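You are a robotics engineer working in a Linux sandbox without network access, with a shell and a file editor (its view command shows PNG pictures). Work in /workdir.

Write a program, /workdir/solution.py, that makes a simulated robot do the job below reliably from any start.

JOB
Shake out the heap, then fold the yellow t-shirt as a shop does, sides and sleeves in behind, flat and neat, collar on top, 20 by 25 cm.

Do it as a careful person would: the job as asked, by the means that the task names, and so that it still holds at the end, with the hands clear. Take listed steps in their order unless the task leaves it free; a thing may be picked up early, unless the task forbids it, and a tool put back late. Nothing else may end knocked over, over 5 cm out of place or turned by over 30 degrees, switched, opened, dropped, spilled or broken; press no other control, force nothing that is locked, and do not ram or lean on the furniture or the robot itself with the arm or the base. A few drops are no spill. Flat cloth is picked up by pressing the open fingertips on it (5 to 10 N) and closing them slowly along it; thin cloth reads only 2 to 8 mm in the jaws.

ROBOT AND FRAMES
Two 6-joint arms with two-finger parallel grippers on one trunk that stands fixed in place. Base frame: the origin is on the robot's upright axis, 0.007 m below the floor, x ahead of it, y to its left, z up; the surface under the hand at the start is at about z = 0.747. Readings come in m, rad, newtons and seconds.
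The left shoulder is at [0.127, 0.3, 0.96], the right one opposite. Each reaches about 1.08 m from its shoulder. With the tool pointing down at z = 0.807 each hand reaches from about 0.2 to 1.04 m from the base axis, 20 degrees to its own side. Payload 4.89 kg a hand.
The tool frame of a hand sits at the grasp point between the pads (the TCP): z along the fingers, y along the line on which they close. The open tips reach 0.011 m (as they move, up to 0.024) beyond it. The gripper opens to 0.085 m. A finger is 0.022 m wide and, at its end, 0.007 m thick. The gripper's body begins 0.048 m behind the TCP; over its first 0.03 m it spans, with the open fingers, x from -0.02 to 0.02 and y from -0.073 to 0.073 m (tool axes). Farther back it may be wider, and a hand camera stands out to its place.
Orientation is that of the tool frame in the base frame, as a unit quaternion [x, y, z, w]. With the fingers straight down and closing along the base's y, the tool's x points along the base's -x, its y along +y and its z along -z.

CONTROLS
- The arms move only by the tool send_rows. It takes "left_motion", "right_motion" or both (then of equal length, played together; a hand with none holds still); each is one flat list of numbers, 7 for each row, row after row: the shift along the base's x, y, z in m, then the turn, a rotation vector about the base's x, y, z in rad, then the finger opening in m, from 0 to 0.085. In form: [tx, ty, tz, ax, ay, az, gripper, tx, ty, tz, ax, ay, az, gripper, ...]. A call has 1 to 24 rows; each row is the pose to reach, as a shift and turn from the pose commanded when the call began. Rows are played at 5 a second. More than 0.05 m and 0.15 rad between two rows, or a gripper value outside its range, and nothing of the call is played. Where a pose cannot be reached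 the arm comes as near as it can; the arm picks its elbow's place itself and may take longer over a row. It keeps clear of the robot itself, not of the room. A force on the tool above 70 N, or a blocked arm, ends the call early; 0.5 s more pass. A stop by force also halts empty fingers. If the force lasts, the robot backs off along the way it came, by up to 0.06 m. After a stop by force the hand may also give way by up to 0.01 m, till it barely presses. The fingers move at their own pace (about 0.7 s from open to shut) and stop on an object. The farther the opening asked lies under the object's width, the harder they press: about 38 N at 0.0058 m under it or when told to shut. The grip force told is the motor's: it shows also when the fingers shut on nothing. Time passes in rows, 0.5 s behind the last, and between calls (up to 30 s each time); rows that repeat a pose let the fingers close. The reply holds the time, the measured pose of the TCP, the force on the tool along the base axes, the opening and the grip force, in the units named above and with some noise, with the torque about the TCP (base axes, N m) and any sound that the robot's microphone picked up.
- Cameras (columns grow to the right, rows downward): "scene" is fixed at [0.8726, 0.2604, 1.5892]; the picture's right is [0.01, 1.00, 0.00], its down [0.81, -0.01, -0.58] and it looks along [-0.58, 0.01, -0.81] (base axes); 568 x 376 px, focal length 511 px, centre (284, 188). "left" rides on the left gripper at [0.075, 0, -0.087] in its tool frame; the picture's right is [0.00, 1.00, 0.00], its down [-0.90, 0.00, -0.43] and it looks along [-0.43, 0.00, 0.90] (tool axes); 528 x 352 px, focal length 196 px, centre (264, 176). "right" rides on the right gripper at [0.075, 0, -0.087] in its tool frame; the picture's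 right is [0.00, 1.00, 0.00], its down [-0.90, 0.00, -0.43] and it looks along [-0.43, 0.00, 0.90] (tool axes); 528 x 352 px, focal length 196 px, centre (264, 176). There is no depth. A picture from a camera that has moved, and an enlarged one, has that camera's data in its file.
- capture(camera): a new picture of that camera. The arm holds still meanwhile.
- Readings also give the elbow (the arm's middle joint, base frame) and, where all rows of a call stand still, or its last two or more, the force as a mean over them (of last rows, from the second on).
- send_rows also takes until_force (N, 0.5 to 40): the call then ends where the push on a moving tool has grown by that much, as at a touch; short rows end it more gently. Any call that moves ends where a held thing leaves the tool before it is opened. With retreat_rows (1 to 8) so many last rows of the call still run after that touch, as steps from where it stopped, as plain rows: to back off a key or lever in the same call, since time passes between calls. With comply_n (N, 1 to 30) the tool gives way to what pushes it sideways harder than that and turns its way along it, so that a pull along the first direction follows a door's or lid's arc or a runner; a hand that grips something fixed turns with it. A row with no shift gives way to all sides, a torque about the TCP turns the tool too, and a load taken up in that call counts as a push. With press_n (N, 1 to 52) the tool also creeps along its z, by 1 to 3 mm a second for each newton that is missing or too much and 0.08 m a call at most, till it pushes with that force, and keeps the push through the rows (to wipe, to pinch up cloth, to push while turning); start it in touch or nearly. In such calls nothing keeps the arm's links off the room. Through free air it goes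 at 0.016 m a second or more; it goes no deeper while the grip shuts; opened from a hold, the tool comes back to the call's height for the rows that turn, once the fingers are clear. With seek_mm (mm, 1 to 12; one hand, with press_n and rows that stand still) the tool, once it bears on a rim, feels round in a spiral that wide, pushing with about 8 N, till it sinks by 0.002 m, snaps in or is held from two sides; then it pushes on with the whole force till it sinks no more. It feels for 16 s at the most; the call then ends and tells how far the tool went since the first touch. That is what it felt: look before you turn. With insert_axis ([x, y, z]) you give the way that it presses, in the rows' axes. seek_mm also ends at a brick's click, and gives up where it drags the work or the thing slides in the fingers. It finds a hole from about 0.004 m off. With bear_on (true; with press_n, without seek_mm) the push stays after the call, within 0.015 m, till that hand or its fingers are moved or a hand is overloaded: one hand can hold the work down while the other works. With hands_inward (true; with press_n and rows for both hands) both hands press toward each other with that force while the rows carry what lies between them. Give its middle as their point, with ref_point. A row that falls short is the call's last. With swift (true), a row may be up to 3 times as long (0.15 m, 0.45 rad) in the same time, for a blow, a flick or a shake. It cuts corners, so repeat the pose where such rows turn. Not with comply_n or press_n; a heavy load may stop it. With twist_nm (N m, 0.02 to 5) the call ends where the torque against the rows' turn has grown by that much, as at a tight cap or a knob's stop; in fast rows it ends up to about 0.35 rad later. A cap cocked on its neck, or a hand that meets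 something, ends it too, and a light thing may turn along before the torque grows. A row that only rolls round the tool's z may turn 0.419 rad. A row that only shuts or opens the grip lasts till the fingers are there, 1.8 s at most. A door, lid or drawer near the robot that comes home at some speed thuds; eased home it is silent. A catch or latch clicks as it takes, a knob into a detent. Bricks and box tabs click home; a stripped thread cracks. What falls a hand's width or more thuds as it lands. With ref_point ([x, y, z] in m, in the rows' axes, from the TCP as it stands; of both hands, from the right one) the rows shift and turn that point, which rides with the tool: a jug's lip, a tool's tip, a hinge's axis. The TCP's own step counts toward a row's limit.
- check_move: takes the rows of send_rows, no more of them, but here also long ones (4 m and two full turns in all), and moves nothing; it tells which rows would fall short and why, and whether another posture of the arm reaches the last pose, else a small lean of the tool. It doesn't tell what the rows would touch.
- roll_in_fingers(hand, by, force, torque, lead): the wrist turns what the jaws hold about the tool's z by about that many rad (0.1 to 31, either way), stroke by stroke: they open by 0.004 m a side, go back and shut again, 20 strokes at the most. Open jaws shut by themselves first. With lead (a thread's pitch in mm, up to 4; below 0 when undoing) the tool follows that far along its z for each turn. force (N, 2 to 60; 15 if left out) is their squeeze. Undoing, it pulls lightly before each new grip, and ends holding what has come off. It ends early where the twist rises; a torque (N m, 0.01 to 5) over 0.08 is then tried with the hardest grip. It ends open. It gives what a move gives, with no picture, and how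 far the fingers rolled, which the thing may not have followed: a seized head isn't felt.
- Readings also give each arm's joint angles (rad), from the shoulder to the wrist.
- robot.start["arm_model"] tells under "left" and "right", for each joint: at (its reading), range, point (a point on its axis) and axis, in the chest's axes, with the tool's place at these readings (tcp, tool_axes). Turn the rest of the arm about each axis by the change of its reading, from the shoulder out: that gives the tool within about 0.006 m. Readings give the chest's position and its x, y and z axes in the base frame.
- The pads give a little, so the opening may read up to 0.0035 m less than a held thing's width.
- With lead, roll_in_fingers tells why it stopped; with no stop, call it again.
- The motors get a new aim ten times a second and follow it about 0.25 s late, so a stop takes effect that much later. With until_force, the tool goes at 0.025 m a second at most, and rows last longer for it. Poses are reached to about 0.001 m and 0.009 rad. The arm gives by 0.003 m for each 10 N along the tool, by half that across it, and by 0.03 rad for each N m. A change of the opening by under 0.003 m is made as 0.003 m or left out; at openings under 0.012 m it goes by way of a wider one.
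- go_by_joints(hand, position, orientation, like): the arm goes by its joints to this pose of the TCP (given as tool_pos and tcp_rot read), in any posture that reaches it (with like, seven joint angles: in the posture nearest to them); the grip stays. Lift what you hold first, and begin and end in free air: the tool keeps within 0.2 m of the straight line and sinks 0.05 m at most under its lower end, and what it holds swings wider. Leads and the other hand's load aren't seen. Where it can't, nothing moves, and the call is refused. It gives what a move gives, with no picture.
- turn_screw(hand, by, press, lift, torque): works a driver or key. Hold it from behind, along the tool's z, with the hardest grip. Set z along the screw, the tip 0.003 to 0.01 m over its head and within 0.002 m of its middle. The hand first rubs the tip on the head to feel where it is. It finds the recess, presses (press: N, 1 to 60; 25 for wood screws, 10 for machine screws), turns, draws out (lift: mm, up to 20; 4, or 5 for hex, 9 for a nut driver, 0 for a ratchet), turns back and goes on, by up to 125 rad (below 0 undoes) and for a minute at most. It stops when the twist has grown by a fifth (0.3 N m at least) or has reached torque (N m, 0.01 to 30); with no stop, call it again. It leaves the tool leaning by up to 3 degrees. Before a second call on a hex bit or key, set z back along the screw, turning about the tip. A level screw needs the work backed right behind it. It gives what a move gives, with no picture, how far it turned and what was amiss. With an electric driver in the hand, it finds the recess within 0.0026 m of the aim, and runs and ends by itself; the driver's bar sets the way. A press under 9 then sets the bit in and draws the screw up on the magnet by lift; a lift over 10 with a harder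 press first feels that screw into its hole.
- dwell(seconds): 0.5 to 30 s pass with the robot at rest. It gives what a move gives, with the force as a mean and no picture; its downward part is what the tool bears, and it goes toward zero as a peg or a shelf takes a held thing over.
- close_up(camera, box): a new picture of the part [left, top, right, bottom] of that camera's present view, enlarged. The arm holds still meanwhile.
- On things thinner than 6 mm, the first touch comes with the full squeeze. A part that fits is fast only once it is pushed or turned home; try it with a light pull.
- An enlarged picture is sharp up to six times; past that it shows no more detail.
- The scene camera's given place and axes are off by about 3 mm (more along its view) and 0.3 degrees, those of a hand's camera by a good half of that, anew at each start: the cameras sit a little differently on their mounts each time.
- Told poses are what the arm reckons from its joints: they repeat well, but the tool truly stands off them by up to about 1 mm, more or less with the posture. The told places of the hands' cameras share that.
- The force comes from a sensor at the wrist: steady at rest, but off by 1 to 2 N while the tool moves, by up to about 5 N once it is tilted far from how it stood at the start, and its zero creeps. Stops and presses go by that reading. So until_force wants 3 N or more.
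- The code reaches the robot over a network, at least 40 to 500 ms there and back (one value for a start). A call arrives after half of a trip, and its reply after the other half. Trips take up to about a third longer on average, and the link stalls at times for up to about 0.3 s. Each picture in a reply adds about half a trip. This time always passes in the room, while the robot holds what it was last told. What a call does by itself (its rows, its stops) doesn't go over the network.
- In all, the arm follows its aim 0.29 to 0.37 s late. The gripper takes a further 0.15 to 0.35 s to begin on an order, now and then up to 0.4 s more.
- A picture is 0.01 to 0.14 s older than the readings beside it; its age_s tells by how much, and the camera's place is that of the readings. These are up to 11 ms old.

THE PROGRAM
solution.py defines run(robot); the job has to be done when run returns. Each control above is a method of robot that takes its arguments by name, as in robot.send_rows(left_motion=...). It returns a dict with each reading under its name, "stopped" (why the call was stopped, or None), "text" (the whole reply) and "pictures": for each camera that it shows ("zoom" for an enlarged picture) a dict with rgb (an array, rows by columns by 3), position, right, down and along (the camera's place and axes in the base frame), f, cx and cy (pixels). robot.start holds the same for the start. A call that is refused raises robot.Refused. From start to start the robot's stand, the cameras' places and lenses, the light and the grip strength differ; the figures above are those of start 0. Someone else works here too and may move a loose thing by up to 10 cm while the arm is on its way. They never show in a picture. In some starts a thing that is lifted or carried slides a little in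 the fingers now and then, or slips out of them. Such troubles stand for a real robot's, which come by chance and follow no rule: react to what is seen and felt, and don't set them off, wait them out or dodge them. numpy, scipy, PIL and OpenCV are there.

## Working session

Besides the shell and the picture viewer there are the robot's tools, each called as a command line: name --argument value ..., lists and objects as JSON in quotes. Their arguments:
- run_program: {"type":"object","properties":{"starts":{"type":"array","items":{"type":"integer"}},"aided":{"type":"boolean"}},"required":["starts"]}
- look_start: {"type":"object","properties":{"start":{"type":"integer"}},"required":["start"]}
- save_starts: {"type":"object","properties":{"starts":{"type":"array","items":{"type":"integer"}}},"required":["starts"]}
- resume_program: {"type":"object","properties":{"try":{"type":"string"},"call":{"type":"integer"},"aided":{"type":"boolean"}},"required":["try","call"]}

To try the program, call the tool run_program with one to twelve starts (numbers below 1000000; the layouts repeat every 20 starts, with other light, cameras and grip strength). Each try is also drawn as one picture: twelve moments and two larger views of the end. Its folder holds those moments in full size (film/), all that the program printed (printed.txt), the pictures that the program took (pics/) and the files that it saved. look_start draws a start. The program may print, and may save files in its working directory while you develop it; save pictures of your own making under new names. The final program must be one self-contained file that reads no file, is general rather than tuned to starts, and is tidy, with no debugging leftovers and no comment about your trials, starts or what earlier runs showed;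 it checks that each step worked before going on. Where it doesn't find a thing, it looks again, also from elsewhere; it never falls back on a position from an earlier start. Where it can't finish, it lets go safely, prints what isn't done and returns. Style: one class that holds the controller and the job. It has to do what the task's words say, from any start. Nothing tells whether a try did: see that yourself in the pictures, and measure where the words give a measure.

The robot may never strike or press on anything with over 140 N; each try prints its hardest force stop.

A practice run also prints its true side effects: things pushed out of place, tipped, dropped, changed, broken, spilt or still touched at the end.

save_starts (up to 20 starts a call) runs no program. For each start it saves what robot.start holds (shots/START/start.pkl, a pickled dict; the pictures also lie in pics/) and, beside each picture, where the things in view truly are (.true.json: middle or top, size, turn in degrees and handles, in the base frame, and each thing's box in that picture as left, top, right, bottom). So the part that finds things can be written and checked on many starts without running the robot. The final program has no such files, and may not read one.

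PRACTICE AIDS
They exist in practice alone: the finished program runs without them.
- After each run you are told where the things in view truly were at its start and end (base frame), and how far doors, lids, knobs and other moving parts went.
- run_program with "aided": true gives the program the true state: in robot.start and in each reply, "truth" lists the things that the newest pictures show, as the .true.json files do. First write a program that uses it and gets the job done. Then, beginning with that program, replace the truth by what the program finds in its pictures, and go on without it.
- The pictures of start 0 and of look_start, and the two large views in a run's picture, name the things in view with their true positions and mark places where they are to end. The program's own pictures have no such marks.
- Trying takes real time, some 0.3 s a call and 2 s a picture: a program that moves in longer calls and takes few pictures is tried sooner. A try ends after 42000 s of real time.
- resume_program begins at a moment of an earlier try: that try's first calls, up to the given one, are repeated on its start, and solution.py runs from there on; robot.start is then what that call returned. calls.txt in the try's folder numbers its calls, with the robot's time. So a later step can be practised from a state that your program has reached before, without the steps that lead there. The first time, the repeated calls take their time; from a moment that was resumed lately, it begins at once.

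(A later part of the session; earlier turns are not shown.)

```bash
        ways = next(filter(self.clear, self.routes(goals)), None)
        if ways is None:
            raise RuntimeError("the arms are in each other's way")
        self.grip = {hand: opening for hand in HANDS}
        self.move(ways, 0.10 if self.rooms(self.cut(ways, 0.06, 0.3)).min() > 0.025 else 0.045)

    # ---- seeing

    def capture(self, hand):
        return self.robot.capture(camera=hand)["pictures"][hand]

    @staticmethod
    def project(pic, points):
        rays = points - pic["position"]
        depth = np.maximum(rays @ pic["along"], 1e-3)
        return pic["cx"] + pic["f"] * (rays @ pic["right"]) / depth, pic["cy"] + pic["f"] * (rays @ pic["down"]) / depth

    def sample(self, pic, image, xy, z):
        """What an image taken by this camera shows at these places, and which of them are in its view."""
        col, row = self.project(pic, self.to_base(np.dstack([xy, np.full(xy.shape[:2], z)])))
        seen = (col >= 0) & (row >= 0) & (col <= image.shape[1] - 1) & (row <= image.shape[0] - 1)
        return cv2.remap(image, col.astype("f4"), row.astype("f4"), cv2.INTER_LINEAR), seen

    def find_table(self, pics):
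        """Sets the table's frame from its brown rim."""
        self.turn, self.origin = Rotation.identity(), self.origin * [0, 0, 1]
        step = 0.004
        xs, ys = np.arange(0.05, 1.1, step), np.arange(-1.1, 1.1, step)
        grid = np.dstack(np.meshgrid(xs, ys, indexing="ij"))
        rims = []
        for pic in pics:
            rgb = cv2.GaussianBlur(pic["rgb"].astype("f4"), (0, 0), 0.7) + 8
            rim = cv2.morphologyEx(np.log(rgb[..., 0] / rgb[..., 2]), cv2.MORPH_TOPHAT, np.ones((9, 9), "u1"))
            rims.append(np.minimum(rim, 0.3))

        def rim_map(places):
            views = [self.sample(pic, rim, places, 0.0) for pic, rim in zip(pics, rims)]
            return np.nan_to_num(np.fmin.reduce([np.where(seen, view, np.nan) for view, seen in views]))

        front, yaw = xs < 0.6, 0.0
        for offsets in (np.arange(-24, 25, 1.0), np.arange(-0.75, 0.8, 0.25)):
            yaw = max(yaw + np.radians(offsets), key=lambda angle: rim_map(turned(grid[front], angle)).sum(1).max())
        rim = rim_map(turned(grid, yaw))
        row = int(np.argmax(rim[front].sum(1)))
        sides = np.percentile(rim[row:row + int(0.6 / step)], 40, axis=0)
        left, right = ys[np.argmax(sides * (ys > 0.2))], ys[np.argmax(sides * (ys < -0.2))]
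        if abs((left - right) / 2 - TABLE_HALF_WIDTH) > 0.05:
            return False
        self.turn = Rotation.from_rotvec([0, 0, yaw])
        self.origin = self.turn.apply([xs[row], (left + right) / 2, self.origin[2]])
        return True

    def tint(self, pic):
        """How much yellower than the table each cell of the map is; NaN out of view and behind the fingers."""
        places = from_cell(np.dstack(np.indices(MAP_SHAPE)[::-1]))
        rgb, seen = self.sample(pic, pic["rgb"], places, self.level)
        rows, cols = np.indices(pic["rgb"].shape[:2])
        down, aside = (rows - pic["cy"]) / pic["f"], np.abs(cols - pic["cx"]) / pic["f"]
        free = ((down < 0.09) | (aside < 0.28) & (down < 0.42)).astype("u1")
        seen &= self.sample(pic, free, places, self.level)[0] > 0
        rgb = cv2.GaussianBlur(rgb.astype("f4"), (0, 0), 0.8) + 4
        tint = np.log((rgb[..., 0] + rgb[..., 1]) / (2 * rgb[..., 2]))
        top = tint[10:390, 15:-15][(seen & (rgb.min(-1) > 30))[10:390, 15:-15]]
        table = np.median(top[top < np.percentile(top, 20) + 0.2]) if top.size else 0.0
        return np.where(seen, tint - table, np.nan)

    def find_shirt(self, pics):
        """Sets the shirt's mask, its cells, its outline and the distance from that. Tells whether it is in view."""
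        mask = (np.nan_to_num(np.fmin.reduce([self.tint(pic) for pic in pics])) > YELLOW).astype("u1")
        mask[:4] = 0
        mask = cv2.morphologyEx(mask, cv2.MORPH_OPEN, cv2.getStructuringElement(cv2.MORPH_ELLIPSE, (7, 7)))
        labels = ndimage.label(mask)[0]
        sizes = np.bincount(labels.ravel(), minlength=2)[1:]
        if sizes.max() * PIXEL ** 2 < 0.008:
            return False
        self.view, self.mask = pics[0], ndimage.binary_fill_holes(labels == 1 + np.argmax(sizes))
        contours = cv2.findContours(self.mask.astype("u1"), cv2.RETR_EXTERNAL, cv2.CHAIN_APPROX_NONE)[0]
        self.outline = from_cell(max(contours, key=len)[:, 0])
        self.cloth = from_cell(np.argwhere(self.mask)[:, ::-1])
        self.field = signed_distance(self.mask)
        return True

    def outside_shirt(self, xy):
        return lookup(self.field, to_cell(xy))

    def survey(self):
        """Finds the table and the heap, feels the table's height, and chooses the place to work at."""
        for x, y, z in ((0.36, 0.17, 0.615), (0.30, 0.26, 0.66), (0.48, 0.12, 0.66)):
            lookouts = {hand: self.to_table([x, y * SIDE[hand], 0])[:2] for hand in HANDS}
            self.travel({hand: self.at(hand, xy, z) for hand, xy in lookouts.items()}, OPEN)
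            pics = [self.capture(hand) for hand in HANDS]
            if self.find_table(pics) and self.find_shirt(pics):
                break
        else:
            raise RuntimeError("the table with the shirt on it was not found")
        self.feel_table()
        self.find_table(pics)
        self.mid = np.clip(0.6 * self.to_table([0.6, 0, 0])[1], -0.15, 0.06)
        self.near = np.clip(0.42 - self.to_base([0, self.mid, 0])[0], 0.065, 0.16)

    def feel_table(self):
        places = np.array(list(product((0.2, 0.25, 0.3, 0.35), np.arange(-0.39, -0.05, 0.03))))
        place = places[np.argmax(np.minimum(self.outside_shirt(places), 0.15) + 0.1 * places[:, 1])]
        self.grip["right"] = 0.035
        self.move({"right": [self.at("right", place, 0.25), self.at("right", place, 0.07)]})
        if not self.move({"right": [self.at("right", place, -0.02)]}, until_force=4.0):
            raise RuntimeError("the table's top was not felt")
        self.origin[2] += self.pose("right")[2] - TIP

    def look(self, level=0.003):
        """Looks at the shirt, whose edge is about this high, with both hands from above."""
        self.level = level
        for ahead, aside in ((0.14, 0.15), (0.3, 0.25), (0.05, 0.2)):
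            self.travel({hand: self.at(hand, (self.near + ahead, self.mid + aside * SIDE[hand]), LOOKOUT)
                         for hand in HANDS}, OPEN)
            if self.find_shirt([self.capture(hand) for hand in HANDS]):
                return
        raise RuntimeError("the shirt is not to be seen on the table")

    def drift(self, hand, place):
        """How far the cloth round a place lies from where it was last seen, and what share of it looks different."""
        tint = self.tint(self.capture(hand))
        col, row = np.round(to_cell(place)).astype(int) + 100
        now = np.pad(np.nan_to_num(np.sign(tint - YELLOW)), 100)[row - 40:row + 41, col - 40:col + 41]
        was = 2.0 * np.pad(self.mask, 100)[row - 60:row + 61, col - 60:col + 61] - 1
        alike = cv2.matchTemplate(was.astype("f4"), now.astype("f4"), cv2.TM_CCORR) / max(np.abs(now).sum(), 1)
        best = np.unravel_index(np.argmax(alike - 0.002 * np.hypot(*(np.indices(alike.shape) - 20))), alike.shape)
        return (np.array(best) - 20) * PIXEL, (1 - alike[best]) / 2

    def neckline(self, top, axis):
        """How clearly the arc of the front neckline shows below the top of the collar, from 0 to 1."""
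        u, v = np.meshgrid(np.arange(-80, 80) / 1000, np.arange(35, -115, -1) / 1000)
        places = top + u[..., None] * perp(axis) + v[..., None] * axis
        centre = self.to_base([*(top - 0.04 * axis), self.level])
        col, row = self.project(self.view, centre)
        half = 0.09 * self.view["f"] / np.linalg.norm(centre - self.view["position"])
        height, width = self.view["rgb"].shape[:2]
        box = np.clip([col - 1.5 * half, row - half, col + 1.5 * half, row + half], 0, [width - 1, height - 1] * 2)
        pic = self.robot.close_up(camera="left", box=box.astype(int).tolist())["pictures"]["zoom"]
        rgb, seen = self.sample(pic, cv2.GaussianBlur(pic["rgb"].astype("f4"), (0, 0), 1.0), places, self.level)
        light = np.log(rgb[..., :2].mean(-1) + 4)
        tint = cv2.blur(light - np.log(rgb[..., 2] + 4), (3, 3))
        cloth = (tint > 0.55 * np.median(tint[90:120, 50:110])) | ~seen & (v < -0.03)
        cloth = cv2.morphologyEx(cloth.astype("u1"), cv2.MORPH_CLOSE, np.ones((5, 5), "u1"))
        deep = (cv2.distanceTransform(cloth, cv2.DIST_L2, 5) > 25) & ndimage.binary_erosion(seen, iterations=6)
        down, right = np.gradient(cv2.GaussianBlur(light, (0, 0), 1.2))
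        best = 0.0
        for radius, slant in product((20, 30, 45, 70), (-0.25, 0, 0.25)):
            edges = []
            for angle in slant + np.arange(-23, 24, 2) / radius:
                darker = np.clip(-25 * (right * np.sin(angle) + down * np.cos(angle)), -1, 1) * deep
                offset = radius * np.array([np.cos(slant) - np.cos(angle), np.sin(slant) - np.sin(angle)])
                edges.append(np.roll(darker, np.round(offset).astype(int), (0, 1)))
            thirds = ndimage.maximum_filter1d(np.reshape(edges, (3, -1, *deep.shape)).mean(1), 3, axis=1)
            best = max(best, (thirds.min(0) + thirds.mean(0))[55:125, 50:110].max() / 2)
        return best

    # ---- the shape of what is seen

    def corners(self):
        """The corners of the outline, the sharpest first: tip, the way inward and sharpness."""
        disc = cv2.getStructuringElement(cv2.MORPH_ELLIPSE, (41, 41)).astype("f4")
        sharp = 1 - 2 * lookup(cv2.filter2D(self.mask.astype("f4"), -1, disc / disc.sum()), to_cell(self.outline))
        found = []
        for k in np.argsort(-sharp):
            tip = self.outline[k]
            if sharp[k] > 0.08 and all(np.linalg.norm(tip - other) > 0.06 for other, _, _ in found) or not found:
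                near = self.cloth[np.linalg.norm(self.cloth - tip, axis=1) < 0.05]
                found.append((tip, unit(near.mean(0) - tip), sharp[k]))
        return found

    def rim(self, point, way, half=0.003):
        """Where a strip through a point leaves the cloth, going the given way."""
        cloth = self.cloth - point
        return point + way * (cloth[np.abs(cloth @ perp(way)) < half] @ way).max(initial=0.0)

    def tips(self, outward, axis):
        """The end of the sleeve and the corner of the hem on one side of the open shirt."""
        out, up = self.outline @ outward, self.outline @ axis - (self.outline @ axis).max()
        sleeve = np.argmax(np.where((up > -0.18) & (up < -0.07), out + 0.3 * up, -np.inf))
        return self.outline[[sleeve, np.argmax(np.where(up < -0.3, out - up, -np.inf))]]

    def straight_edge(self, inward):
        """The long edge that faces against this way: a point on it, its own way inward, and how crooked it is."""
        along, depth = self.outline @ perp(inward), self.outline @ inward
        marks = np.linspace(along.min() + 0.06, along.max() - 0.06, 20)
        edge = np.array([depth[np.abs(along - mark) < 0.01].min() for mark in marks])
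        slope, offset = np.polyfit(marks, edge, 1)
        middle = marks.mean() * perp(inward) + edge.mean() * inward
        return middle, unit(inward - slope * perp(inward)), np.abs(edge - slope * marks - offset).max()

    def packet(self):
        """Centre, length and width of the least rectangle round the cloth, and how full it is. Updates the axis."""
        angle = np.radians(cv2.minAreaRect(self.outline.astype("f4"))[2])
        self.axis = max((turned(AWAY, angle + k * np.pi / 2) for k in range(4)), key=lambda way: way @ self.axis)
        axes = np.array([self.axis, perp(self.axis)])
        low, high = np.percentile(self.cloth @ axes.T, [0.05, 99.95], axis=0)
        length, width = high - low
        return (low + high) / 2 @ axes, length, width, len(self.cloth) * PIXEL ** 2 / (length * width)

    def outside_pattern(self, uv):
        return lookup(self.sheet, (uv - MIDDLE) / PIXEL + 250)

    @staticmethod
    def beyond_fold(lie, xy):
        normal = np.array([np.cos(lie[3]), np.sin(lie[3])])
        return xy @ normal - lie[4], normal

    @staticmethod
    def to_pattern(lie, xy):
        return turned(xy - np.stack([lie[0], lie[1]], -1), -lie[2]) + MIDDLE

    def from_pattern(self, lie, uv):
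        xy = turned(np.asarray(uv, float) - MIDDLE, lie[2]) + np.stack([lie[0], lie[1]], -1)
        beyond, normal = self.beyond_fold(lie, xy)
        return xy - 2 * np.maximum(beyond, 0)[..., None] * normal

    def misfit(self, lie, count):
        """How far the outline is from that of the pattern lying so, and how far the pattern sticks out of it."""
        edge, rim = along_outline(self.outline, count), along_outline(PATTERN, count)
        beyond, normal = self.beyond_fold(lie, edge)
        layers = [self.outside_pattern(self.to_pattern(lie, xy)) for xy in (edge, edge - 2 * beyond[:, None] * normal)]
        out = np.maximum(self.outside_shirt(self.from_pattern(lie, rim)), 0)
        sleeves = np.abs(rim[:, 0]) > 0.18
        return np.concatenate([np.maximum(np.minimum(*layers), beyond), np.where(sleeves, 0.5, 1.0) * out], -1)

    @staticmethod
    def refine(errors, seed, free):
        """The lie near the seed with the least errors; only its first so many numbers change."""
        def lie(step):
            return seed + np.r_[step - 1, np.zeros(5 - free)]

        return lie(least_squares(lambda step: errors(lie(step)), np.ones(free), loss="soft_l1", f_scale=0.004,
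                                 diff_step=1e-3, max_nfev=25).x)

    def fit(self, fold):
        """The mean misfit and the lie with which the pattern, folded near this line, best explains the outline."""
        places = from_cell(np.argwhere(self.field[::10, ::10] < 0.01)[:, ::-1] * 10)
        angles = np.arange(0, 2 * np.pi, 0.1)
        grid = np.column_stack([np.repeat(places, len(angles), 0), np.tile(angles, len(places))])
        rough = np.abs(self.misfit([*grid.T[:, :, None], *fold], 30)).mean(1)
        fits = []
        for _ in range(2):
            seed = grid[np.argmin(rough)]
            rough[np.abs(wrap(grid[:, 2] - seed[2])) < 0.5] = np.inf
            lie = self.refine(lambda guess: self.misfit(guess, 110), np.r_[seed, fold], 3 if fold == NO_FOLD else 5)
            fits.append((np.abs(self.misfit(lie, 110)).mean(), lie))
        return min(fits, key=lambda fit: fit[0])

    def fit_folded(self):
        """The best fit of the pattern, flat or folded along one of the outline's long edges."""
        hull = cv2.approxPolyDP(cv2.convexHull(self.outline.astype("f4")), 0.012, True)[:, 0]
        folds = [NO_FOLD]
        for a, b in zip(hull, np.roll(hull, -1, 0)):
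            if np.linalg.norm(b - a) > 0.10:
                normal = perp(unit(b - a))
                normal *= np.sign(normal @ (a - self.outline.mean(0)))
                folds.append((bearing(normal), (self.outline @ normal).max() - 0.004))
        return min(map(self.fit, folds), key=lambda fit: fit[0])

    def fit_body(self):
        """The lie of the flat pattern without its sleeves, and how far sides, hem or shoulders are off at worst."""
        edge = along_outline(self.outline, 240)

        def errors(guess):
            uv = self.to_pattern(guess, edge)
            u, v = np.abs(uv[:, 0]), uv[:, 1]
            sides, hem, top = (v < -0.23) & (v > -0.41), (v < -0.3) & (u < 0.145), (v > -0.15) & (u < 0.13)
            return np.r_[(u - HEM[0]) * sides, 0.45 * (HEM[1] - v) * hem, 0.65 * self.outside_pattern(uv) * top]

        misfit, lie = self.fit(NO_FOLD)
        if misfit > 0.012:
            return lie, np.inf
        lie = self.refine(errors, lie, 3)
        return lie, np.sort(np.abs(errors(lie)))[-3]

    # ---- pinching

    def aside(self, hand):
        return self.at(hand, (self.near + 0.16, self.mid + 0.34 * SIDE[hand]), 0.40)

    def plans(self, spots, course, turnable=False):
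        """Each way to give the spots a hand and a turn of the wrist that leaves the arms room for the whole course."""
        for hands, flips in product(permutations(HANDS, len(spots)), product((0, np.pi), repeat=len(spots))):
            start, closing = {}, {}
            for hand, (xy, inward), flip in zip(hands, spots, flips):
                lean = self.at(hand, xy, TIP)[4:]
                if turnable and np.linalg.norm(lean) > 0.06:
                    inward = unit(lean) * np.copysign(1, lean @ inward)
                start[hand], closing[hand] = np.r_[xy, TIP, wrap(bearing(inward) - np.pi / 2 + flip), lean], inward
            uneven = max(abs(perp(closing[h]) @ start[h][4:]) + 0.3 * np.linalg.norm(start[h][4:]) for h in hands)
            if uneven > 0.25:
                continue
            ways = {h: [self.at(h, start[h][:2], HOVER, start[h][3]), start[h], *way] for h, way in course(start).items()}
            ways = {hand: ways.get(hand) or [self.aside(hand)] * len(ways[hands[0]]) for hand in HANDS}
            room = self.rooms(ways).min()
            if room > 0:
                merit = min(room, 0.05) - 0.15 * uneven - 0.002 * sum(abs(pose[3]) for pose in start.values())
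                yield dict(merit=merit, hands=hands, closing=closing, ways=ways, course=course)

    def choose(self, plans):
        """The best of the plans that the robot can carry out from where it stands, or None."""
        for plan in sorted(plans, key=lambda plan: -plan["merit"]):
            for route in self.routes({hand: way[0] for hand, way in plan["ways"].items()}):
                if self.clear({hand: route[hand] + way[1:] for hand, way in plan["ways"].items()}):
                    return plan
        return None

    def pinch(self, plan, width, thick, slack=0.015):
        """Presses the open fingers on the cloth and gathers it. Tells whether each hand got some."""
        self.travel({hand: way[0] for hand, way in plan["ways"].items()}, width)
        start = {hand: plan["ways"][hand][1] for hand in plan["hands"]}
        drifts = {hand: self.drift(hand, pose[:2]) for hand, pose in start.items()}
        moved = any(np.linalg.norm(shift) > slack or changed > 0.15 for shift, changed in drifts.values())
        self.looked_again = moved and not self.looked_again
        if self.looked_again:
            return False
        self.move({hand: [self.at(hand, pose[:2] + np.clip(drifts[hand][0], -slack, slack), TIP + thick, pose[3])]
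                   for hand, pose in start.items()})
        shut = np.r_[np.zeros(2 + int(thick / 0.004)), 0.3, 0.6, 1.0]
        motions = self.motions({hand: self.pose(hand) + np.outer(shut * width / 2, np.r_[inward, 0, 0, 0, 0])
                                for hand, inward in plan["closing"].items()})
        for hand in start:
            motions[hand + "_motion"][6::7] = ((1 - shut) * width).tolist()
            self.grip[hand] = 0.0
        self.state = self.robot.send_rows(**motions, press_n=7.0)
        if any(self.state[hand + "_opening"] > 0.012 for hand in start):
            self.state = self.robot.dwell(seconds=0.5)
        return all(map(self.holding, start))

    def holding(self, hand):
        return 0.0008 < self.state[hand + "_opening"] < 0.02

    def release(self, onward):
        """Opens the shut hands and slides them off the cloth."""
        poses = self.poses([hand for hand in HANDS if self.grip[hand] == 0])
        self.grip.update({hand: 0.03 for hand in poses})
        ways = {hand: [self.shifted(hand, pose, on * onward, up) for on, up in ((0.025, 0.002), (0.05, 0.06))]
                for hand, pose in poses.items()}
        self.play({hand: [poses[hand], *rows] for hand, rows in self.cut(ways, 0.031, 0.13).items()})

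    def let_go(self):
        """Lowers whatever the hands still hold onto the table and opens them."""
        poses = self.poses([hand for hand in HANDS if self.grip[hand] == 0])
        if not poses:
            return
        x, z = np.min(list(poses.values()), axis=0)[[0, 2]]
        back = np.clip(x - self.near - 0.1, 0, z) * AWAY
        try:
            if z > 0.08 and any(map(self.holding, poses)):
                self.move({hand: [self.at(hand, pose[:2] - back, pose[2] - z + 0.07, pose[3])]
                           for hand, pose in poses.items()})
        except (RuntimeError, self.robot.Refused) as trouble:
            print(f"The shirt could not be lowered all the way: {trouble}.")
        self.grip.update({hand: 0.04 for hand in poses})
        self.state = self.robot.send_rows(**self.motions({hand: [self.pose(hand)] for hand in poses}))

    # ---- shaking out

    @staticmethod
    def corner_spot(tip, inward):
        return tip + 0.018 * inward, inward

    @staticmethod
    def hem_spot(tip, inward, up):
        return tip + 0.017 * inward + 0.005 * up, up

    def open_holds(self, lie):
        """The holds of a shirt that lies open, as kind and spots: the hem, and hem and sleeve of either side."""
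        axis = turned(perp(AWAY), lie[2])
        holds, hem_spots = [], []
        for outward in (perp(axis), -perp(axis)):
            sleeve, hem = self.tips(outward, axis)
            inward = unit(axis - outward)
            hem_spots.append(self.hem_spot(hem, inward, axis))
            holds.append(("side", [self.corner_spot(hem, inward), self.corner_spot(sleeve, -unit(outward + 0.25 * axis))]))
        return [("hem", hem_spots)] + holds

    def bare_corner(self, lie, uv, corners):
        """The seen corner that is this corner of the pattern, unless another part of the shirt lies on or under it."""
        xy = self.from_pattern(lie, [uv])
        beyond, normal = self.beyond_fold(lie, xy)
        layers = self.to_pattern(lie, np.vstack([xy, xy - 2 * beyond[:, None] * normal]))
        other = layers[np.argmax(np.linalg.norm(layers - uv, axis=1))]
        alone = beyond[0] < -1 or np.linalg.norm(other - uv) < 0.09 or self.outside_pattern(other[None])[0] > 0.012
        tip, inward, _ = min(corners, key=lambda corner: np.linalg.norm(corner[0] - xy))
        there = np.linalg.norm(tip - xy) < 0.04 and abs(self.outside_shirt(xy)[0]) < 0.03
        return (tip, inward) if alone and there else None

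    def folded_holds(self, corners):
        """The holds of a shirt that lies folded over once."""
        misfit, lie = self.fit_folded()
        hems, sleeves = ([self.bare_corner(lie, uv * [s, 1], corners) for s in (1, -1)] for uv in (HEM, SLEEVE))
        holds = [("side", [self.corner_spot(*hem), self.corner_spot(*sleeve)])
                 for hem, sleeve in zip(hems, sleeves) if hem and sleeve and misfit < 0.007]
        if all(hems) and misfit < 0.009:
            spots = []
            for s, (tip, inward) in zip((1, -1), hems):
                here, above, beside = self.from_pattern(lie, (HEM + [(0, 0), (0, 0.01), (-0.01, 0)]) * [s, 1])
                sense = np.copysign(1, perp(inward) @ (unit(above - here) - unit(beside - here)))
                spots.append(self.hem_spot(tip, inward, turned(inward, sense * np.pi / 4)))
            holds.append(("hem", spots))
        return holds

    def hem_holds(self, corners):
        """Holds at two square corners, not held last, with a straight edge as long as the hem between them."""
        fresh = [c for c in corners if c[2] > 0.25 and all(np.linalg.norm(c[0] - xy) > 0.07 for xy in self.held)]
        holds = []
        for (a, into_a, _), (b, into_b, _) in combinations(fresh, 2):
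            edge, off = unit(b - a), self.outside_shirt(np.linspace(a, b, 20))
            up = perp(edge) * np.sign(perp(edge) @ into_a)
            square = min(into_a @ unit(up + edge), into_b @ unit(up - edge)) > np.cos(0.24)
            if 0.245 < np.linalg.norm(b - a) < 0.36 and square and -0.03 < off.min() and off.max() < 0.005:
                holds.append(("hem", [self.hem_spot(a, into_a, up), self.hem_spot(b, into_b, up)]))
        return holds

    def corner_holds(self, corners):
        """Holds at any two corners, the best first. What hung lowest the last time is a true corner of the shirt."""
        def promise(pair):
            (a, _, sharp_a), (b, _, sharp_b) = pair
            gap, sharp = np.linalg.norm(a - b), 0.3 * (sharp_a + sharp_b)
            if not self.held:
                return gap + sharp - 0.15 * abs(a[0] - b[0])
            depth = 3 * abs(a[0] - self.held[0][0])
            if any(np.linalg.norm(b - xy) < 0.07 for xy in self.held[:self.true_corners]):
                return depth + sharp + 0.5 - 0.5 * gap
            return depth + sharp + (0 if self.true_corners else gap)

        pairs = [(a, b) for a, b in permutations(corners, 2) if np.linalg.norm(a[0] - b[0]) > 0.15]
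        return [("corners", [self.corner_spot(tip, inward) for tip, inward, _ in pair])
                for pair in sorted(pairs, key=promise, reverse=True)[:6]]

    def in_line(self, x, y, z, span, yaws, lean=0.0):
        return {hand: self.at(hand, (x, y + SIDE[hand] * span / 2), z, yaws[hand], (0.0, -lean)) for hand in HANDS}

    def hanging(self, kind, spots):
        """The course from the table to where the shirt hangs across in front of the robot, and on to its last pose."""
        def course(start):
            left, right = start["left"][:2], start["right"][:2]
            chord, centre = left - right, (left + right) / 2
            swing = wrap(np.pi / 2 - bearing(chord))
            slack = max(np.linalg.norm(chord) - 0.02, 0.14)
            span = max(slack, {"hem": 0.27, "side": 0.29}.get(kind, 0))
            hem_side = np.sign((spots[0][0] - centre) @ chord) * (kind == "side")
            goal = np.array([self.near + 0.52, self.mid + 0.01 * hem_side])
            ways = {hand: [] for hand in HANDS}
            for k, z in ((0.0, 0.10), (0.3, 0.30), (0.65, 0.45), (1.0, HANG)):
                half = turned(unit(chord), k * swing) * (slack + k * k * (span - slack)) / 2
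                for hand, way in ways.items():
                    xy = centre + k * (goal - centre) + SIDE[hand] * half
                    way.append(self.at(hand, xy, z, start[hand][3] + k * swing))
            end = self.in_line(self.near, goal[1], TIP, max(span, 0.3), {h: way[-1][3] for h, way in ways.items()})
            return {hand: [*way, end[hand]] for hand, way in ways.items()}
        return course

    def spreading_plans(self, holds):
        for kind, spots in holds:
            for plan in self.plans(spots, self.hanging(kind, spots), turnable=True):
                left, right = (plan["ways"][hand][1][:2] for hand in HANDS)
                hem_to_robot = SIDE[plan["hands"][0]] * (self.to_table([0.5, 0, 0])[1] - self.mid)
                yield {**plan, "kind": kind, "merit": plan["merit"] + 0.2 * hem_to_robot * (kind == "side"),
                       "turns_over": perp(right - left) @ (self.cloth.mean(0) - left) < 0}

    def plan_for_open(self, lie, face_up, last):
        """Hem and side are held in turn, each opening the folds that the other leaves; face down if that can be."""
        plans = list(self.spreading_plans(self.open_holds(lie)))
        for plan in plans:
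            face_down = plan["turns_over"] == face_up
            plan["merit"] += 2 * (plan["kind"] != last) + 3 * face_down + 0.5 * (plan["kind"] == "hem")
        return self.choose(plans)

    def plan_for_crumpled(self, last):
        corners = self.corners()
        plans = list(self.spreading_plans(self.folded_holds(corners) + self.hem_holds(corners)))
        for plan in plans:
            plan["merit"] += 2 * (plan["kind"] != last) + 0.5 * (plan["kind"] == "hem")
        plan = self.choose(plans)
        for hold in self.corner_holds(corners):
            plan = plan or self.choose(self.spreading_plans([hold]))
        return plan

    def spread(self, plan):
        """Lifts the pinched shirt, stretches and shakes it in the air, and draws it down onto the table."""
        rising = {hand: way[:-1] for hand, way in plan["course"](self.poses()).items()}
        self.move(rising, 0.075)
        x, y = (rising["left"][-1][:2] + rising["right"][-1][:2]) / 2
        yaws = {hand: way[-1][3] for hand, way in rising.items()}
        reach = 0.6 if plan["kind"] == "corners" else 0.39
        self.move({hand: [np.r_[x, y + SIDE[hand] * reach / 2, pose[2:]]] for hand, pose in self.poses().items()},
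                  until_force=3.5)
        if not all(map(self.holding, HANDS)):
            raise RuntimeError("the shirt slipped out of a hand")
        span = self.pose("left")[1] - self.pose("right")[1] - 0.02
        shakes = np.outer([0, 1, 1, 0, 0, 1, 1, 0, 0, 0], [-0.09, 0, 0.07, 0, 0, 0])
        self.play({hand: np.r_[x, y + SIDE[hand] * span / 2, pose[2:]] + shakes for hand, pose in self.poses().items()},
                  swift=True)
        lean = np.clip((self.to_base([self.near, y, 0])[0] - 0.36) / 0.25, 0, 0.5)
        steps = [self.in_line(x + k * (self.near - x), y, HANG + k * (TIP + 0.012 - HANG), span, yaws, k * lean)
                 for k in (0.25, 0.5, 0.75, 1.0)]
        self.move({hand: [step[hand] for step in steps] for hand in HANDS}, 0.06)
        self.true_corners = self.true_corners + 1 if self.held else 0
        if plan["kind"] != "corners":
            self.true_corners = 2
        self.held = [steps[-1][hand][:2] for hand in plan["hands"]]
        self.release(-AWAY)

    def toss(self, spots):
        """Lifts the shirt with one hand at the first of these spots in reach, shakes it and draws it along the table."""
        def course(start):
            return {h: [self.at(h, pose[:2], 0.25, pose[3]),
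                        self.at(h, (self.near + 0.25, self.mid - 0.1 * SIDE[h]), 0.66),
                        self.at(h, (self.near + 0.18, self.mid + 0.22 * SIDE[h]), 0.05, 1.2 * SIDE[h])]
                    for h, pose in start.items()}

        self.held = []
        plan = next(filter(None, (self.choose(self.plans([spot], course, turnable=True)) for spot in spots)), None)
        if plan is None:
            raise RuntimeError("the shirt is out of reach")
        if self.pinch(plan, 0.04, 0.008, slack=0.03):
            hand, = plan["hands"]
            lifted, top, end = course(self.poses([hand]))[hand]
            self.move({hand: [lifted, top]}, 0.08)
            shakes = np.outer([1, 1, 0, 0] * 3, [0, 0.07 * SIDE[hand], -0.10, 0.35, 0, 0])
            self.play({hand: top + shakes}, swift=True)
            self.move({hand: [end]}, 0.07)
        self.let_go()

    def shake_out(self):
        """Spreads the shirt again and again until it lies flat and face down, with its hem toward the robot."""
        widest, stale, seen_open, last = 0.0, 0, 0, None
        for count in range(16):
            self.look()
            area = len(self.cloth) * PIXEL ** 2
            stale, widest = 0 if area > widest + 0.005 else stale + 1, max(area, widest)
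            lie, off = self.fit_body()
            if off < 0.026:
                self.axis = turned(perp(AWAY), lie[2])
                face_up = self.neckline(self.from_pattern(lie, (0, 0)), self.axis) > 0.62
                if not face_up and self.axis @ AWAY > 0.96 and off < min(0.010 + 0.0015 * seen_open, 0.018):
                    return
                seen_open += 1
                plan = self.plan_for_open(lie, face_up, last) if stale < 7 else None
            else:
                plan = self.plan_for_crumpled(last) if stale < 4 else None
            if plan is None:
                spots = [self.corner_spot(tip, inward) for tip, inward, _ in self.corners()]
                self.toss(spots[count % 3:] + spots)
                widest, last = 0.0, None
            elif self.pinch(plan, 0.04, 0.008, slack=0.015 if area > 0.06 else 0.03):
                self.spread(plan)
                last = plan["kind"]
            else:
                self.let_go()
        raise RuntimeError("the shirt does not come to lie flat")

    # ---- folding

    def leaning(self, hand, tip, z, yaw, way, lean):
        """The pose with the fingertips at this place and height, and the wrist leant the given way."""
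        return self.at(hand, tip + TIP * np.sin(lean) * way, z + TIP * np.cos(lean), yaw, lean * perp(way))

    def arching(self, point, inward, height, lean, land):
        """The course that carries pinched edges over the line through a point and lays them down beyond it."""
        def course(start):
            ways = {}
            for hand, pose in start.items():
                reach = (point - pose[:2]) @ inward
                ways[hand] = [self.leaning(hand, pose[:2] + inward * (reach - 0.003) * (1 - np.cos(np.pi * k)),
                                           height * reach * np.sin(np.pi * k) + land * k + 0.004, pose[3], inward, lean * k)
                              for k in (0.15, 0.3, 0.45, 0.6, 0.75, 0.9, 1.0)]
            return ways
        return course

    def carry(self, edges, inward, course, bite, width, thick):
        """Pinches so much cloth at two places on an edge, carries it along a course and lets go."""
        spots = [(xy + (bite - width / 2) * inward, inward) for xy in edges]
        plan = self.choose(self.plans(spots, course))
        if plan is None:
            raise RuntimeError("the arms have no room for a fold")
        if not self.pinch(plan, width, thick):
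            return False
        self.move(course(self.poses()), 0.035)
        self.release(inward)
        return True

    def fold_side(self, point, inward):
        sleeve, hem = self.tips(-inward, self.axis)
        edges = [self.rim(xy + 0.03 * inward, -inward) for xy in (sleeve - 0.008 * self.axis, hem + 0.013 * self.axis)]
        return self.carry(edges, inward, self.arching(point, inward, 0.8, 0.7, 0.018), 0.03, 0.034, 0.002)

    def fold_left_side(self):
        lie, off = self.fit_body()
        if off > 0.026:
            raise RuntimeError("the shirt no longer lies flat")
        self.axis = turned(perp(AWAY), lie[2])
        return self.fold_side(lie[:2] + (WIDTH - SPRING) / 2 * perp(self.axis), -perp(self.axis))

    def fold_right_side(self):
        point, across, crooked = self.straight_edge(-perp(self.axis))
        self.axis = perp(across)
        waist = point - 0.12 * self.axis
        if crooked > 0.015 or abs((self.rim(waist, across) - waist) @ across - HEM[0] - (WIDTH - SPRING) / 2) > 0.022:
            raise RuntimeError("the first side did not fold in straight")
        return self.fold_side(point + (WIDTH - SPRING) * across, -across)

    def fold_hem_up(self):
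        centre, length, width, fill = self.packet()
        if length < 0.43 or abs(width - WIDTH) > 0.025 or fill < 0.85:
            raise RuntimeError("the second side did not fold in straight")
        edges = [self.rim(centre + s * 0.072 * perp(self.axis), -self.axis) for s in (1, -1)]
        line = centre + (length / 2 - LENGTH) * self.axis
        return self.carry(edges, self.axis, self.arching(line, self.axis, 0.6, 0.6, 0.03), 0.031, 0.034, 0.006)

    def turn_over(self):
        """Lifts the packet by its fold until it hangs, and lays it down again on its other face."""
        def course(start):
            return {hand: [self.leaning(hand, pose[:2] + on * self.axis, z, pose[3], self.axis, lean)
                           for on, z, lean in self.TURN] for hand, pose in start.items()}

        centre, length, width, fill = self.packet()
        if abs(length - LENGTH) > 0.03 or abs(width - WIDTH) > 0.035 or fill < 0.82:
            raise RuntimeError("the hem did not fold up straight")
        edges = [self.rim(centre + s * 0.072 * perp(self.axis), -self.axis, 0.011) for s in (1, -1)]
        return self.carry(edges, self.axis, course, self.BITE, 0.055, 0.012)

    TURN = ((0.03, 0.12, 0), (-0.02, 0.23, 0), (-0.14, 0.26, 0.1), (-0.02, 0.15, 0.45), (0.12, 0.03, 0.7))
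    BITE = 0.04

    def fold(self):
        """Each step first checks what the one before it left."""
        for step, level in ((self.fold_left_side, 0.008), (self.fold_right_side, 0.01),
                            (self.fold_hem_up, 0.018), (self.turn_over, 0.018)):
            for _ in range(4):
                if step():
                    break
                self.let_go()
                self.look(self.level)
            else:
                raise RuntimeError("the fingers get no hold of the shirt's edge")
            self.look(level)
        self.axis = -self.axis

    def inspect(self, tolerance):
        centre, length, width, fill = self.packet()
        size = f"{100 * width:.1f} by {100 * length:.1f} cm"
        if max(abs(width - WIDTH), abs(length - LENGTH)) > tolerance or fill < 0.86:
            raise RuntimeError(f"the packet measures {size} and fills {fill:.0%} of that")
        if self.neckline(centre + (length / 2 - 0.007) * self.axis, self.axis) < 0.62:
            raise RuntimeError("the collar does not show on top")
        print(f"The shirt is folded to {size}, collar on top.")

    # ---- the job

    def undo(self):
        """Shakes the folds out of a shirt that is folded too far to be spread by its corners."""
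        self.look(0.01)
        if len(self.cloth) * PIXEL ** 2 < 0.105:
            centre = self.packet()[0]
            self.toss([self.corner_spot(self.rim(centre, way), -way) for way in (self.axis, -self.axis)])

    def run(self):
        try:
            self.survey()
        except (RuntimeError, self.robot.Refused) as trouble:
            print(f"Not done: the shirt is neither shaken out nor folded; {trouble}.")
            return
        folding = False
        for tolerance in (0.018, 0.02, 0.022, 0.024, 0.026, 0.028, 0.03, 0.03):
            try:
                if folding:
                    self.undo()
                folding = False
                self.shake_out()
                folding = True
                self.fold()
                self.inspect(tolerance)
                return
            except (RuntimeError, self.robot.Refused) as trouble:
                print(f"Trouble: {trouble}.")
                self.let_go()
        try:
            self.look()
        except (RuntimeError, self.robot.Refused) as trouble:
            print(f"Trouble: {trouble}.")
        print("Not done: the shirt is not folded neatly." if folding else "Not done: the shirt is neither flat nor folded.")
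E
cat > dev/tail.py <<'E'


def run(robot):
    ShirtFolder(robot).run()
E
python - <<'E'
s=open('/workdir/dev/dbg.py').read()
s=s[:s.index('def save_view')]
s=s.replace('''r"(time_s|left_|right_|chest|stops so far|(left|right) joints allow)"''','''r"(time_s|left_|right_|chest|stops so far|taken|every row|[0-9.]+ times|(left|right) joints allow)"''')
s=s.replace("r = fn(**kw); self.n += 1;","""try: r = fn(**kw)
            except self.Refused as e:
                self.note("REFUSED", name, e); raise
            self.last = r; self.n += 1;""")
s+='''

def print(*a, **k):
    import builtins
    builtins.print(*a, **k)
    if "file" not in k: SPY[0].note("SAID", *a)
SPY = [None]

class Dev(ShirtFolder):
    def __init__(s, robot):
        super().__init__(robot); s.note = robot.note; s.lie = None; s.looks = 0; SPY[0] = robot
    def dump(s, name, **kw):
        pickle.dump(dict(turn=s.turn.as_rotvec(), origin=s.origin, truth=s.robot.truth, level=s.level, near=s.near, mid=s.mid, held=s.held, axis=s.axis,
                         state={k: v for k, v in s.state.items() if k != "pictures"}, **kw), open(name + ".pkl", "wb"))
    def show(s, tag, marks=()):
        rgb = np.ascontiguousarray(s.sample(s.view, s.view["rgb"], from_cell(np.dstack(np.indices(MAP_SHAPE)[::-1])), s.level)[0])
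        if s.lie is None: cv2.polylines(rgb, [to_cell(s.outline).round().astype("i4")], True, (0, 255, 0), 1)
        else: cv2.polylines(rgb, [to_cell(s.from_pattern(s.lie, along_outline(PATTERN, 200))).round().astype("i4")], True, (255, 0, 255), 1)
        for m, c in zip(marks, ((255, 0, 0), (0, 160, 0))):
            if m[2] < 0.1: cv2.circle(rgb, tuple(int(round(v)) for v in to_cell(m[:2])), 4, c, -1)
        t = s.robot.truth
        if t:
            for k, c in zip("HHSSN", t["own_corners"] + [t["neck"]]):
                cv2.putText(rgb, k, tuple(int(v) for v in to_cell(s.to_table(c)[:2]) + [-4, 4]), 0, 0.4, (0, 0, 255), 1)
        cv2.putText(rgb, f"{s.robot.number} {tag} #{s.robot.n}" + (f" open {t['lies_open']}" if t else ""), (5, 422), 0, 0.6, (255, 255, 255), 2)
        name = f"v{s.robot.n:03d}_{tag}"; cv2.imwrite(name + ".png", rgb[..., ::-1]); s.dump(name, pics=s.pics)
    def zoom(s, xy, size, tag, camera="left"):
        pic = s.view if camera == "left" else s.robot.start["pictures"]["scene"]; p = s.to_base([*xy, s.level])
        u, v = s.project(pic, p); half = size * pic["f"] / np.linalg.norm(p - pic["position"])
        box = [max(u - 1.5 * half, 0), max(v - half, 0), min(u + 1.5 * half, 2 * pic["cx"] - 1), min(v + half, 2 * pic["cy"] - 1)]
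        if box[3] - box[1] < 20 or box[2] - box[0] < 20: return
        s.robot.close_up(camera=camera, box=[int(b) for b in box]); s.keep(tag)
    def keep(s, tag, **kw):
        pic = s.robot.last["pictures"]["zoom"]; name = f"z{s.robot.n:03d}_{tag}"; s.dump(name, pic=pic, **kw); cv2.imwrite(name + ".png", pic["rgb"][..., ::-1])
    def find_shirt(s, pics):
        s.pics = pics; s.lie = None; ok = super().find_shirt(pics); t = s.robot.truth
        s.note("LOOK", ok and len(s.cloth) * PIXEL ** 2, t and (t["lies_open"], round(1000 * (t.get("top_z", 0) - s.origin[2])))); return ok
    def survey(s):
        super().survey(); s.note("TABLE", np.degrees(s.turn.as_rotvec()[2]), s.turn.inv().apply(s.origin), "near", s.near, "mid", s.mid)
    def fit_body(s):
        lie, off = super().fit_body()
        if off < 1: s.lie = lie; s.note("BODY", off)
        return lie, off
    def fit_folded(s):
        c, lie = super().fit_folded(); s.lie = lie if c < 0.01 else None; s.note("folded", c); return c, lie
    def neckline(s, top, axis):
        v = super().neckline(top, axis); s.keep("neck", top=top, up=axis); up = None
        if s.robot.truth:
            c = np.array(s.robot.truth["own_corners"])[:, :2]; up = bool(perp(c[2] - c[0]) @ (c[3] - c[1]) > 0)
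        s.note("NECK", float(v), up); return v
    def drift(s, hand, place):
        r = super().drift(hand, place); s.note("drift", hand, r[0], float(r[1])); return r
    def packet(s):
        r = super().packet(); s.note("PACKET", *r[1:]); return r
    def straight_edge(s, inward):
        r = super().straight_edge(inward); w = r[0] - 0.12 * s.axis; s.note("EDGE", float(r[2]), float((s.rim(w, r[1]) - w) @ r[1])); return r
    def pinch(s, plan, *a, **k):
        import inspect
        names = [f.function for f in inspect.stack(0)[1:5]]
        tag = plan.get("kind") or {"toss": "toss", "fold_left_side": "fold0", "fold_right_side": "fold1", "fold_hem_up": "fold2", "turn_over": "fold3"}[next(n for n in names if n not in ("carry", "fold_side", "pinch"))]
        if s.state["time_s"] > CAP and not tag.startswith("fold"):
            s.show("end"); raise TimeoutError
        s.note("TRY", tag, plan.get("turns_over", ""), "room", float(s.rooms(plan["ways"]).min()))
        s.note("  at", {h: plan["ways"][h][1].round(3).tolist() for h in plan["hands"]})
        s.show(tag, [plan["ways"][h][1] for h in HANDS])
        if tag in ("fold2", "fold3"): s.zoom(s.cloth.mean(0), 0.28 if tag == "fold2" else 0.18, tag)
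        ok = super().pinch(plan, *a, **k)
        s.note("pinched" if ok else "MISSED", {h: (round(float(s.pose(h)[2]), 4), s.state[h + "_opening"]) for h in plan["hands"]}); return ok
    def inspect(s, tolerance):
        s.show("fold4"); s.zoom(s.cloth.mean(0), 0.18, "fold4"); s.zoom(s.cloth.mean(0), 0.18, "side4", "scene")
        super().inspect(tolerance)
'''
open('/workdir/dev/spy.py','w').write(s)
E
cat > dev/exp.py <<'E'

CAP = 200
def run(robot):
    try:
        Dev(Spy(robot)).run()
    except TimeoutError:
        print("CAP")
E
echo 'cd /workdir; cat dev/main.py dev/spy.py dev/exp.py > solution.py' > dev/build.sh; echo 'cd /workdir; cat dev/main.py dev/tail.py > solution.py' > dev/final.sh; sh dev/build.sh; python -c "import solution"; wc dev/main.py
```

```text
  929  6034 49907 dev/main.py
```

```bash
cd /workdir && ls -la . dev && wc -l dev/*.py && cat dev/build.sh dev/final.sh
```

```text
.:
total 84
drwxr-xr-x  7 agent agent  4096 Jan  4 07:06 .
drwxr-xr-x 22 root  root   4096 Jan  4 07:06 ..
drwxr-xr-x  2 agent agent  4096 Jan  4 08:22 dev
drwxr-xr-x  2 agent agent  4096 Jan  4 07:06 pics
drwxr-xr-x 56 agent agent  4096 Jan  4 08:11 runs
drwxr-xr-x 22 agent agent  4096 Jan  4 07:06 shots
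-rw-r--r--  1 agent agent 56933 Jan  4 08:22 solution.py
drwxr-xr-x  3 agent agent  4096 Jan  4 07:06 start0

dev:
total 19692
drwxr-xr-x 2 agent agent    4096 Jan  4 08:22 .
drwxr-xr-x 7 agent agent    4096 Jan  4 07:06 ..
-rw-r--r-- 1 agent agent    2871 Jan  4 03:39 base.py
-rw-r--r-- 1 agent agent      65 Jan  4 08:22 build.sh
-rw-r--r-- 1 agent agent   11473 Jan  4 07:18 core.py
-rw-r--r-- 1 agent agent    3104 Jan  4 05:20 dbg.py
-rw-r--r-- 1 agent agent     959 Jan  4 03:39 e1.py
-rw-r--r-- 1 agent agent     326 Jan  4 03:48 e2.py
-rw-r--r-- 1 agent agent    5098 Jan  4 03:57 e3.py
-rw-r--r-- 1 agent agent    1823 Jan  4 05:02 e4.py
-rw-r--r-- 1 agent agent    2113 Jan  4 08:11 e5.py
-rw-r--r-- 1 agent agent     112 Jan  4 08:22 exp.py
-rw-r--r-- 1 agent agent      55 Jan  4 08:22 final.sh
-rw-r--r-- 1 agent agent   31385 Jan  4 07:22 job.py
-rw-r--r-- 1 agent agent   27827 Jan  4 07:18 job_008.py
-rw-r--r-- 1 agent agent     899 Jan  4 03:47 kin.py
-rw-r--r-- 1 agent agent     929 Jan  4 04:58 lib.py
-rw-r--r-- 1 agent agent    4421 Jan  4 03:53 load.txt
-rw-r--r-- 1 agent agent 2417577 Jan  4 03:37 m_left0.png
-rw-r--r-- 1 agent agent 2323293 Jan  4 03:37 m_left1.png
-rw-r--r-- 1 agent agent 2460155 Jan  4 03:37 m_right0.png
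-rw-r--r-- 1 agent agent 2439487 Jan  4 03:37 m_right1.png
-rw-r--r-- 1 agent agent 3218255 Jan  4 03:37 m_scene0.png
-rw-r--r-- 1 agent agent 3055266 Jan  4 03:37 m_scene1.png
-rw-r--r-- 1 agent agent   49907 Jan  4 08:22 main.py
-rw-r--r-- 1 agent agent    8055 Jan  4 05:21 mock.py
-rw-r--r-- 1 agent agent     852 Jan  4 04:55 mont.py
-rw-r--r-- 1 agent agent 1569190 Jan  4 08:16 o.png
-rw-r--r-- 1 agent agent 2324465 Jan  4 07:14 o2.png
-rw-r--r-- 1 agent agent   51805 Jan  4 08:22 old_solution.py
-rw-r--r-- 1 agent agent    1245 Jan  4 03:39 ortho0.py
-rw-r--r-- 1 agent agent    5843 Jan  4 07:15 see.py
-rw-r--r-- 1 agent agent     902 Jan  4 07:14 seq.py
-rw-r--r-- 1 agent agent    6914 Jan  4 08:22 spy.py
-rw-r--r-- 1 agent agent     987 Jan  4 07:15 t_body.py
-rw-r--r-- 1 agent agent     956 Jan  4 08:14 t_check.py
-rw-r--r-- 1 agent agent    1754 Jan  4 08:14 t_check2.py
-rw-r--r-- 1 agent agent    1255 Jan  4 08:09 t_end.py
-rw-r--r-- 1 agent agent     981 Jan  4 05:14 t_fit.py
-rw-r--r-- 1 agent agent    1043 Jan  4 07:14 t_flat.py
-rw-r--r-- 1 agent agent    1403 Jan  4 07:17 t_hem.py
-rw-r--r-- 1 agent agent     769 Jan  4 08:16 t_neck.py
-rw-r--r-- 1 agent agent    1839 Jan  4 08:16 t_neck2.py
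-rw-r--r-- 1 agent agent     802 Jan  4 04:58 t_shape.py
-rw-r--r-- 1 agent agent    2476 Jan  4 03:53 t_table.py
-rw-r--r-- 1 agent agent    1414 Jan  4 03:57 t_wall.py
-rw-r--r-- 1 agent agent      47 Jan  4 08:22 tail.py
    59 dev/base.py
   247 dev/core.py
    43 dev/dbg.py
    15 dev/e1.py
     7 dev/e2.py
    98 dev/e3.py
    26 dev/e4.py
    33 dev/e5.py
     7 dev/exp.py
   538 dev/job.py
   485 dev/job_008.py
    16 dev/kin.py
    16 dev/lib.py
   929 dev/main.py
   106 dev/mock.py
    14 dev/mont.py
   945 dev/old_solution.py
    26 dev/ortho0.py
   117 dev/see.py
    17 dev/seq.py
   103 dev/spy.py
    12 dev/t_body.py
    16 dev/t_check.py
    22 dev/t_check2.py
    18 dev/t_end.py
    12 dev/t_fit.py
    13 dev/t_flat.py
    20 dev/t_hem.py
    10 dev/t_neck.py
    30 dev/t_neck2.py
    14 dev/t_shape.py
    53 dev/t_table.py
    22 dev/t_wall.py
     4 dev/tail.py
  4093 total
cd /workdir; cat dev/main.py dev/spy.py dev/exp.py > solution.py
cd /workdir; cat dev/main.py dev/tail.py > solution.py
```

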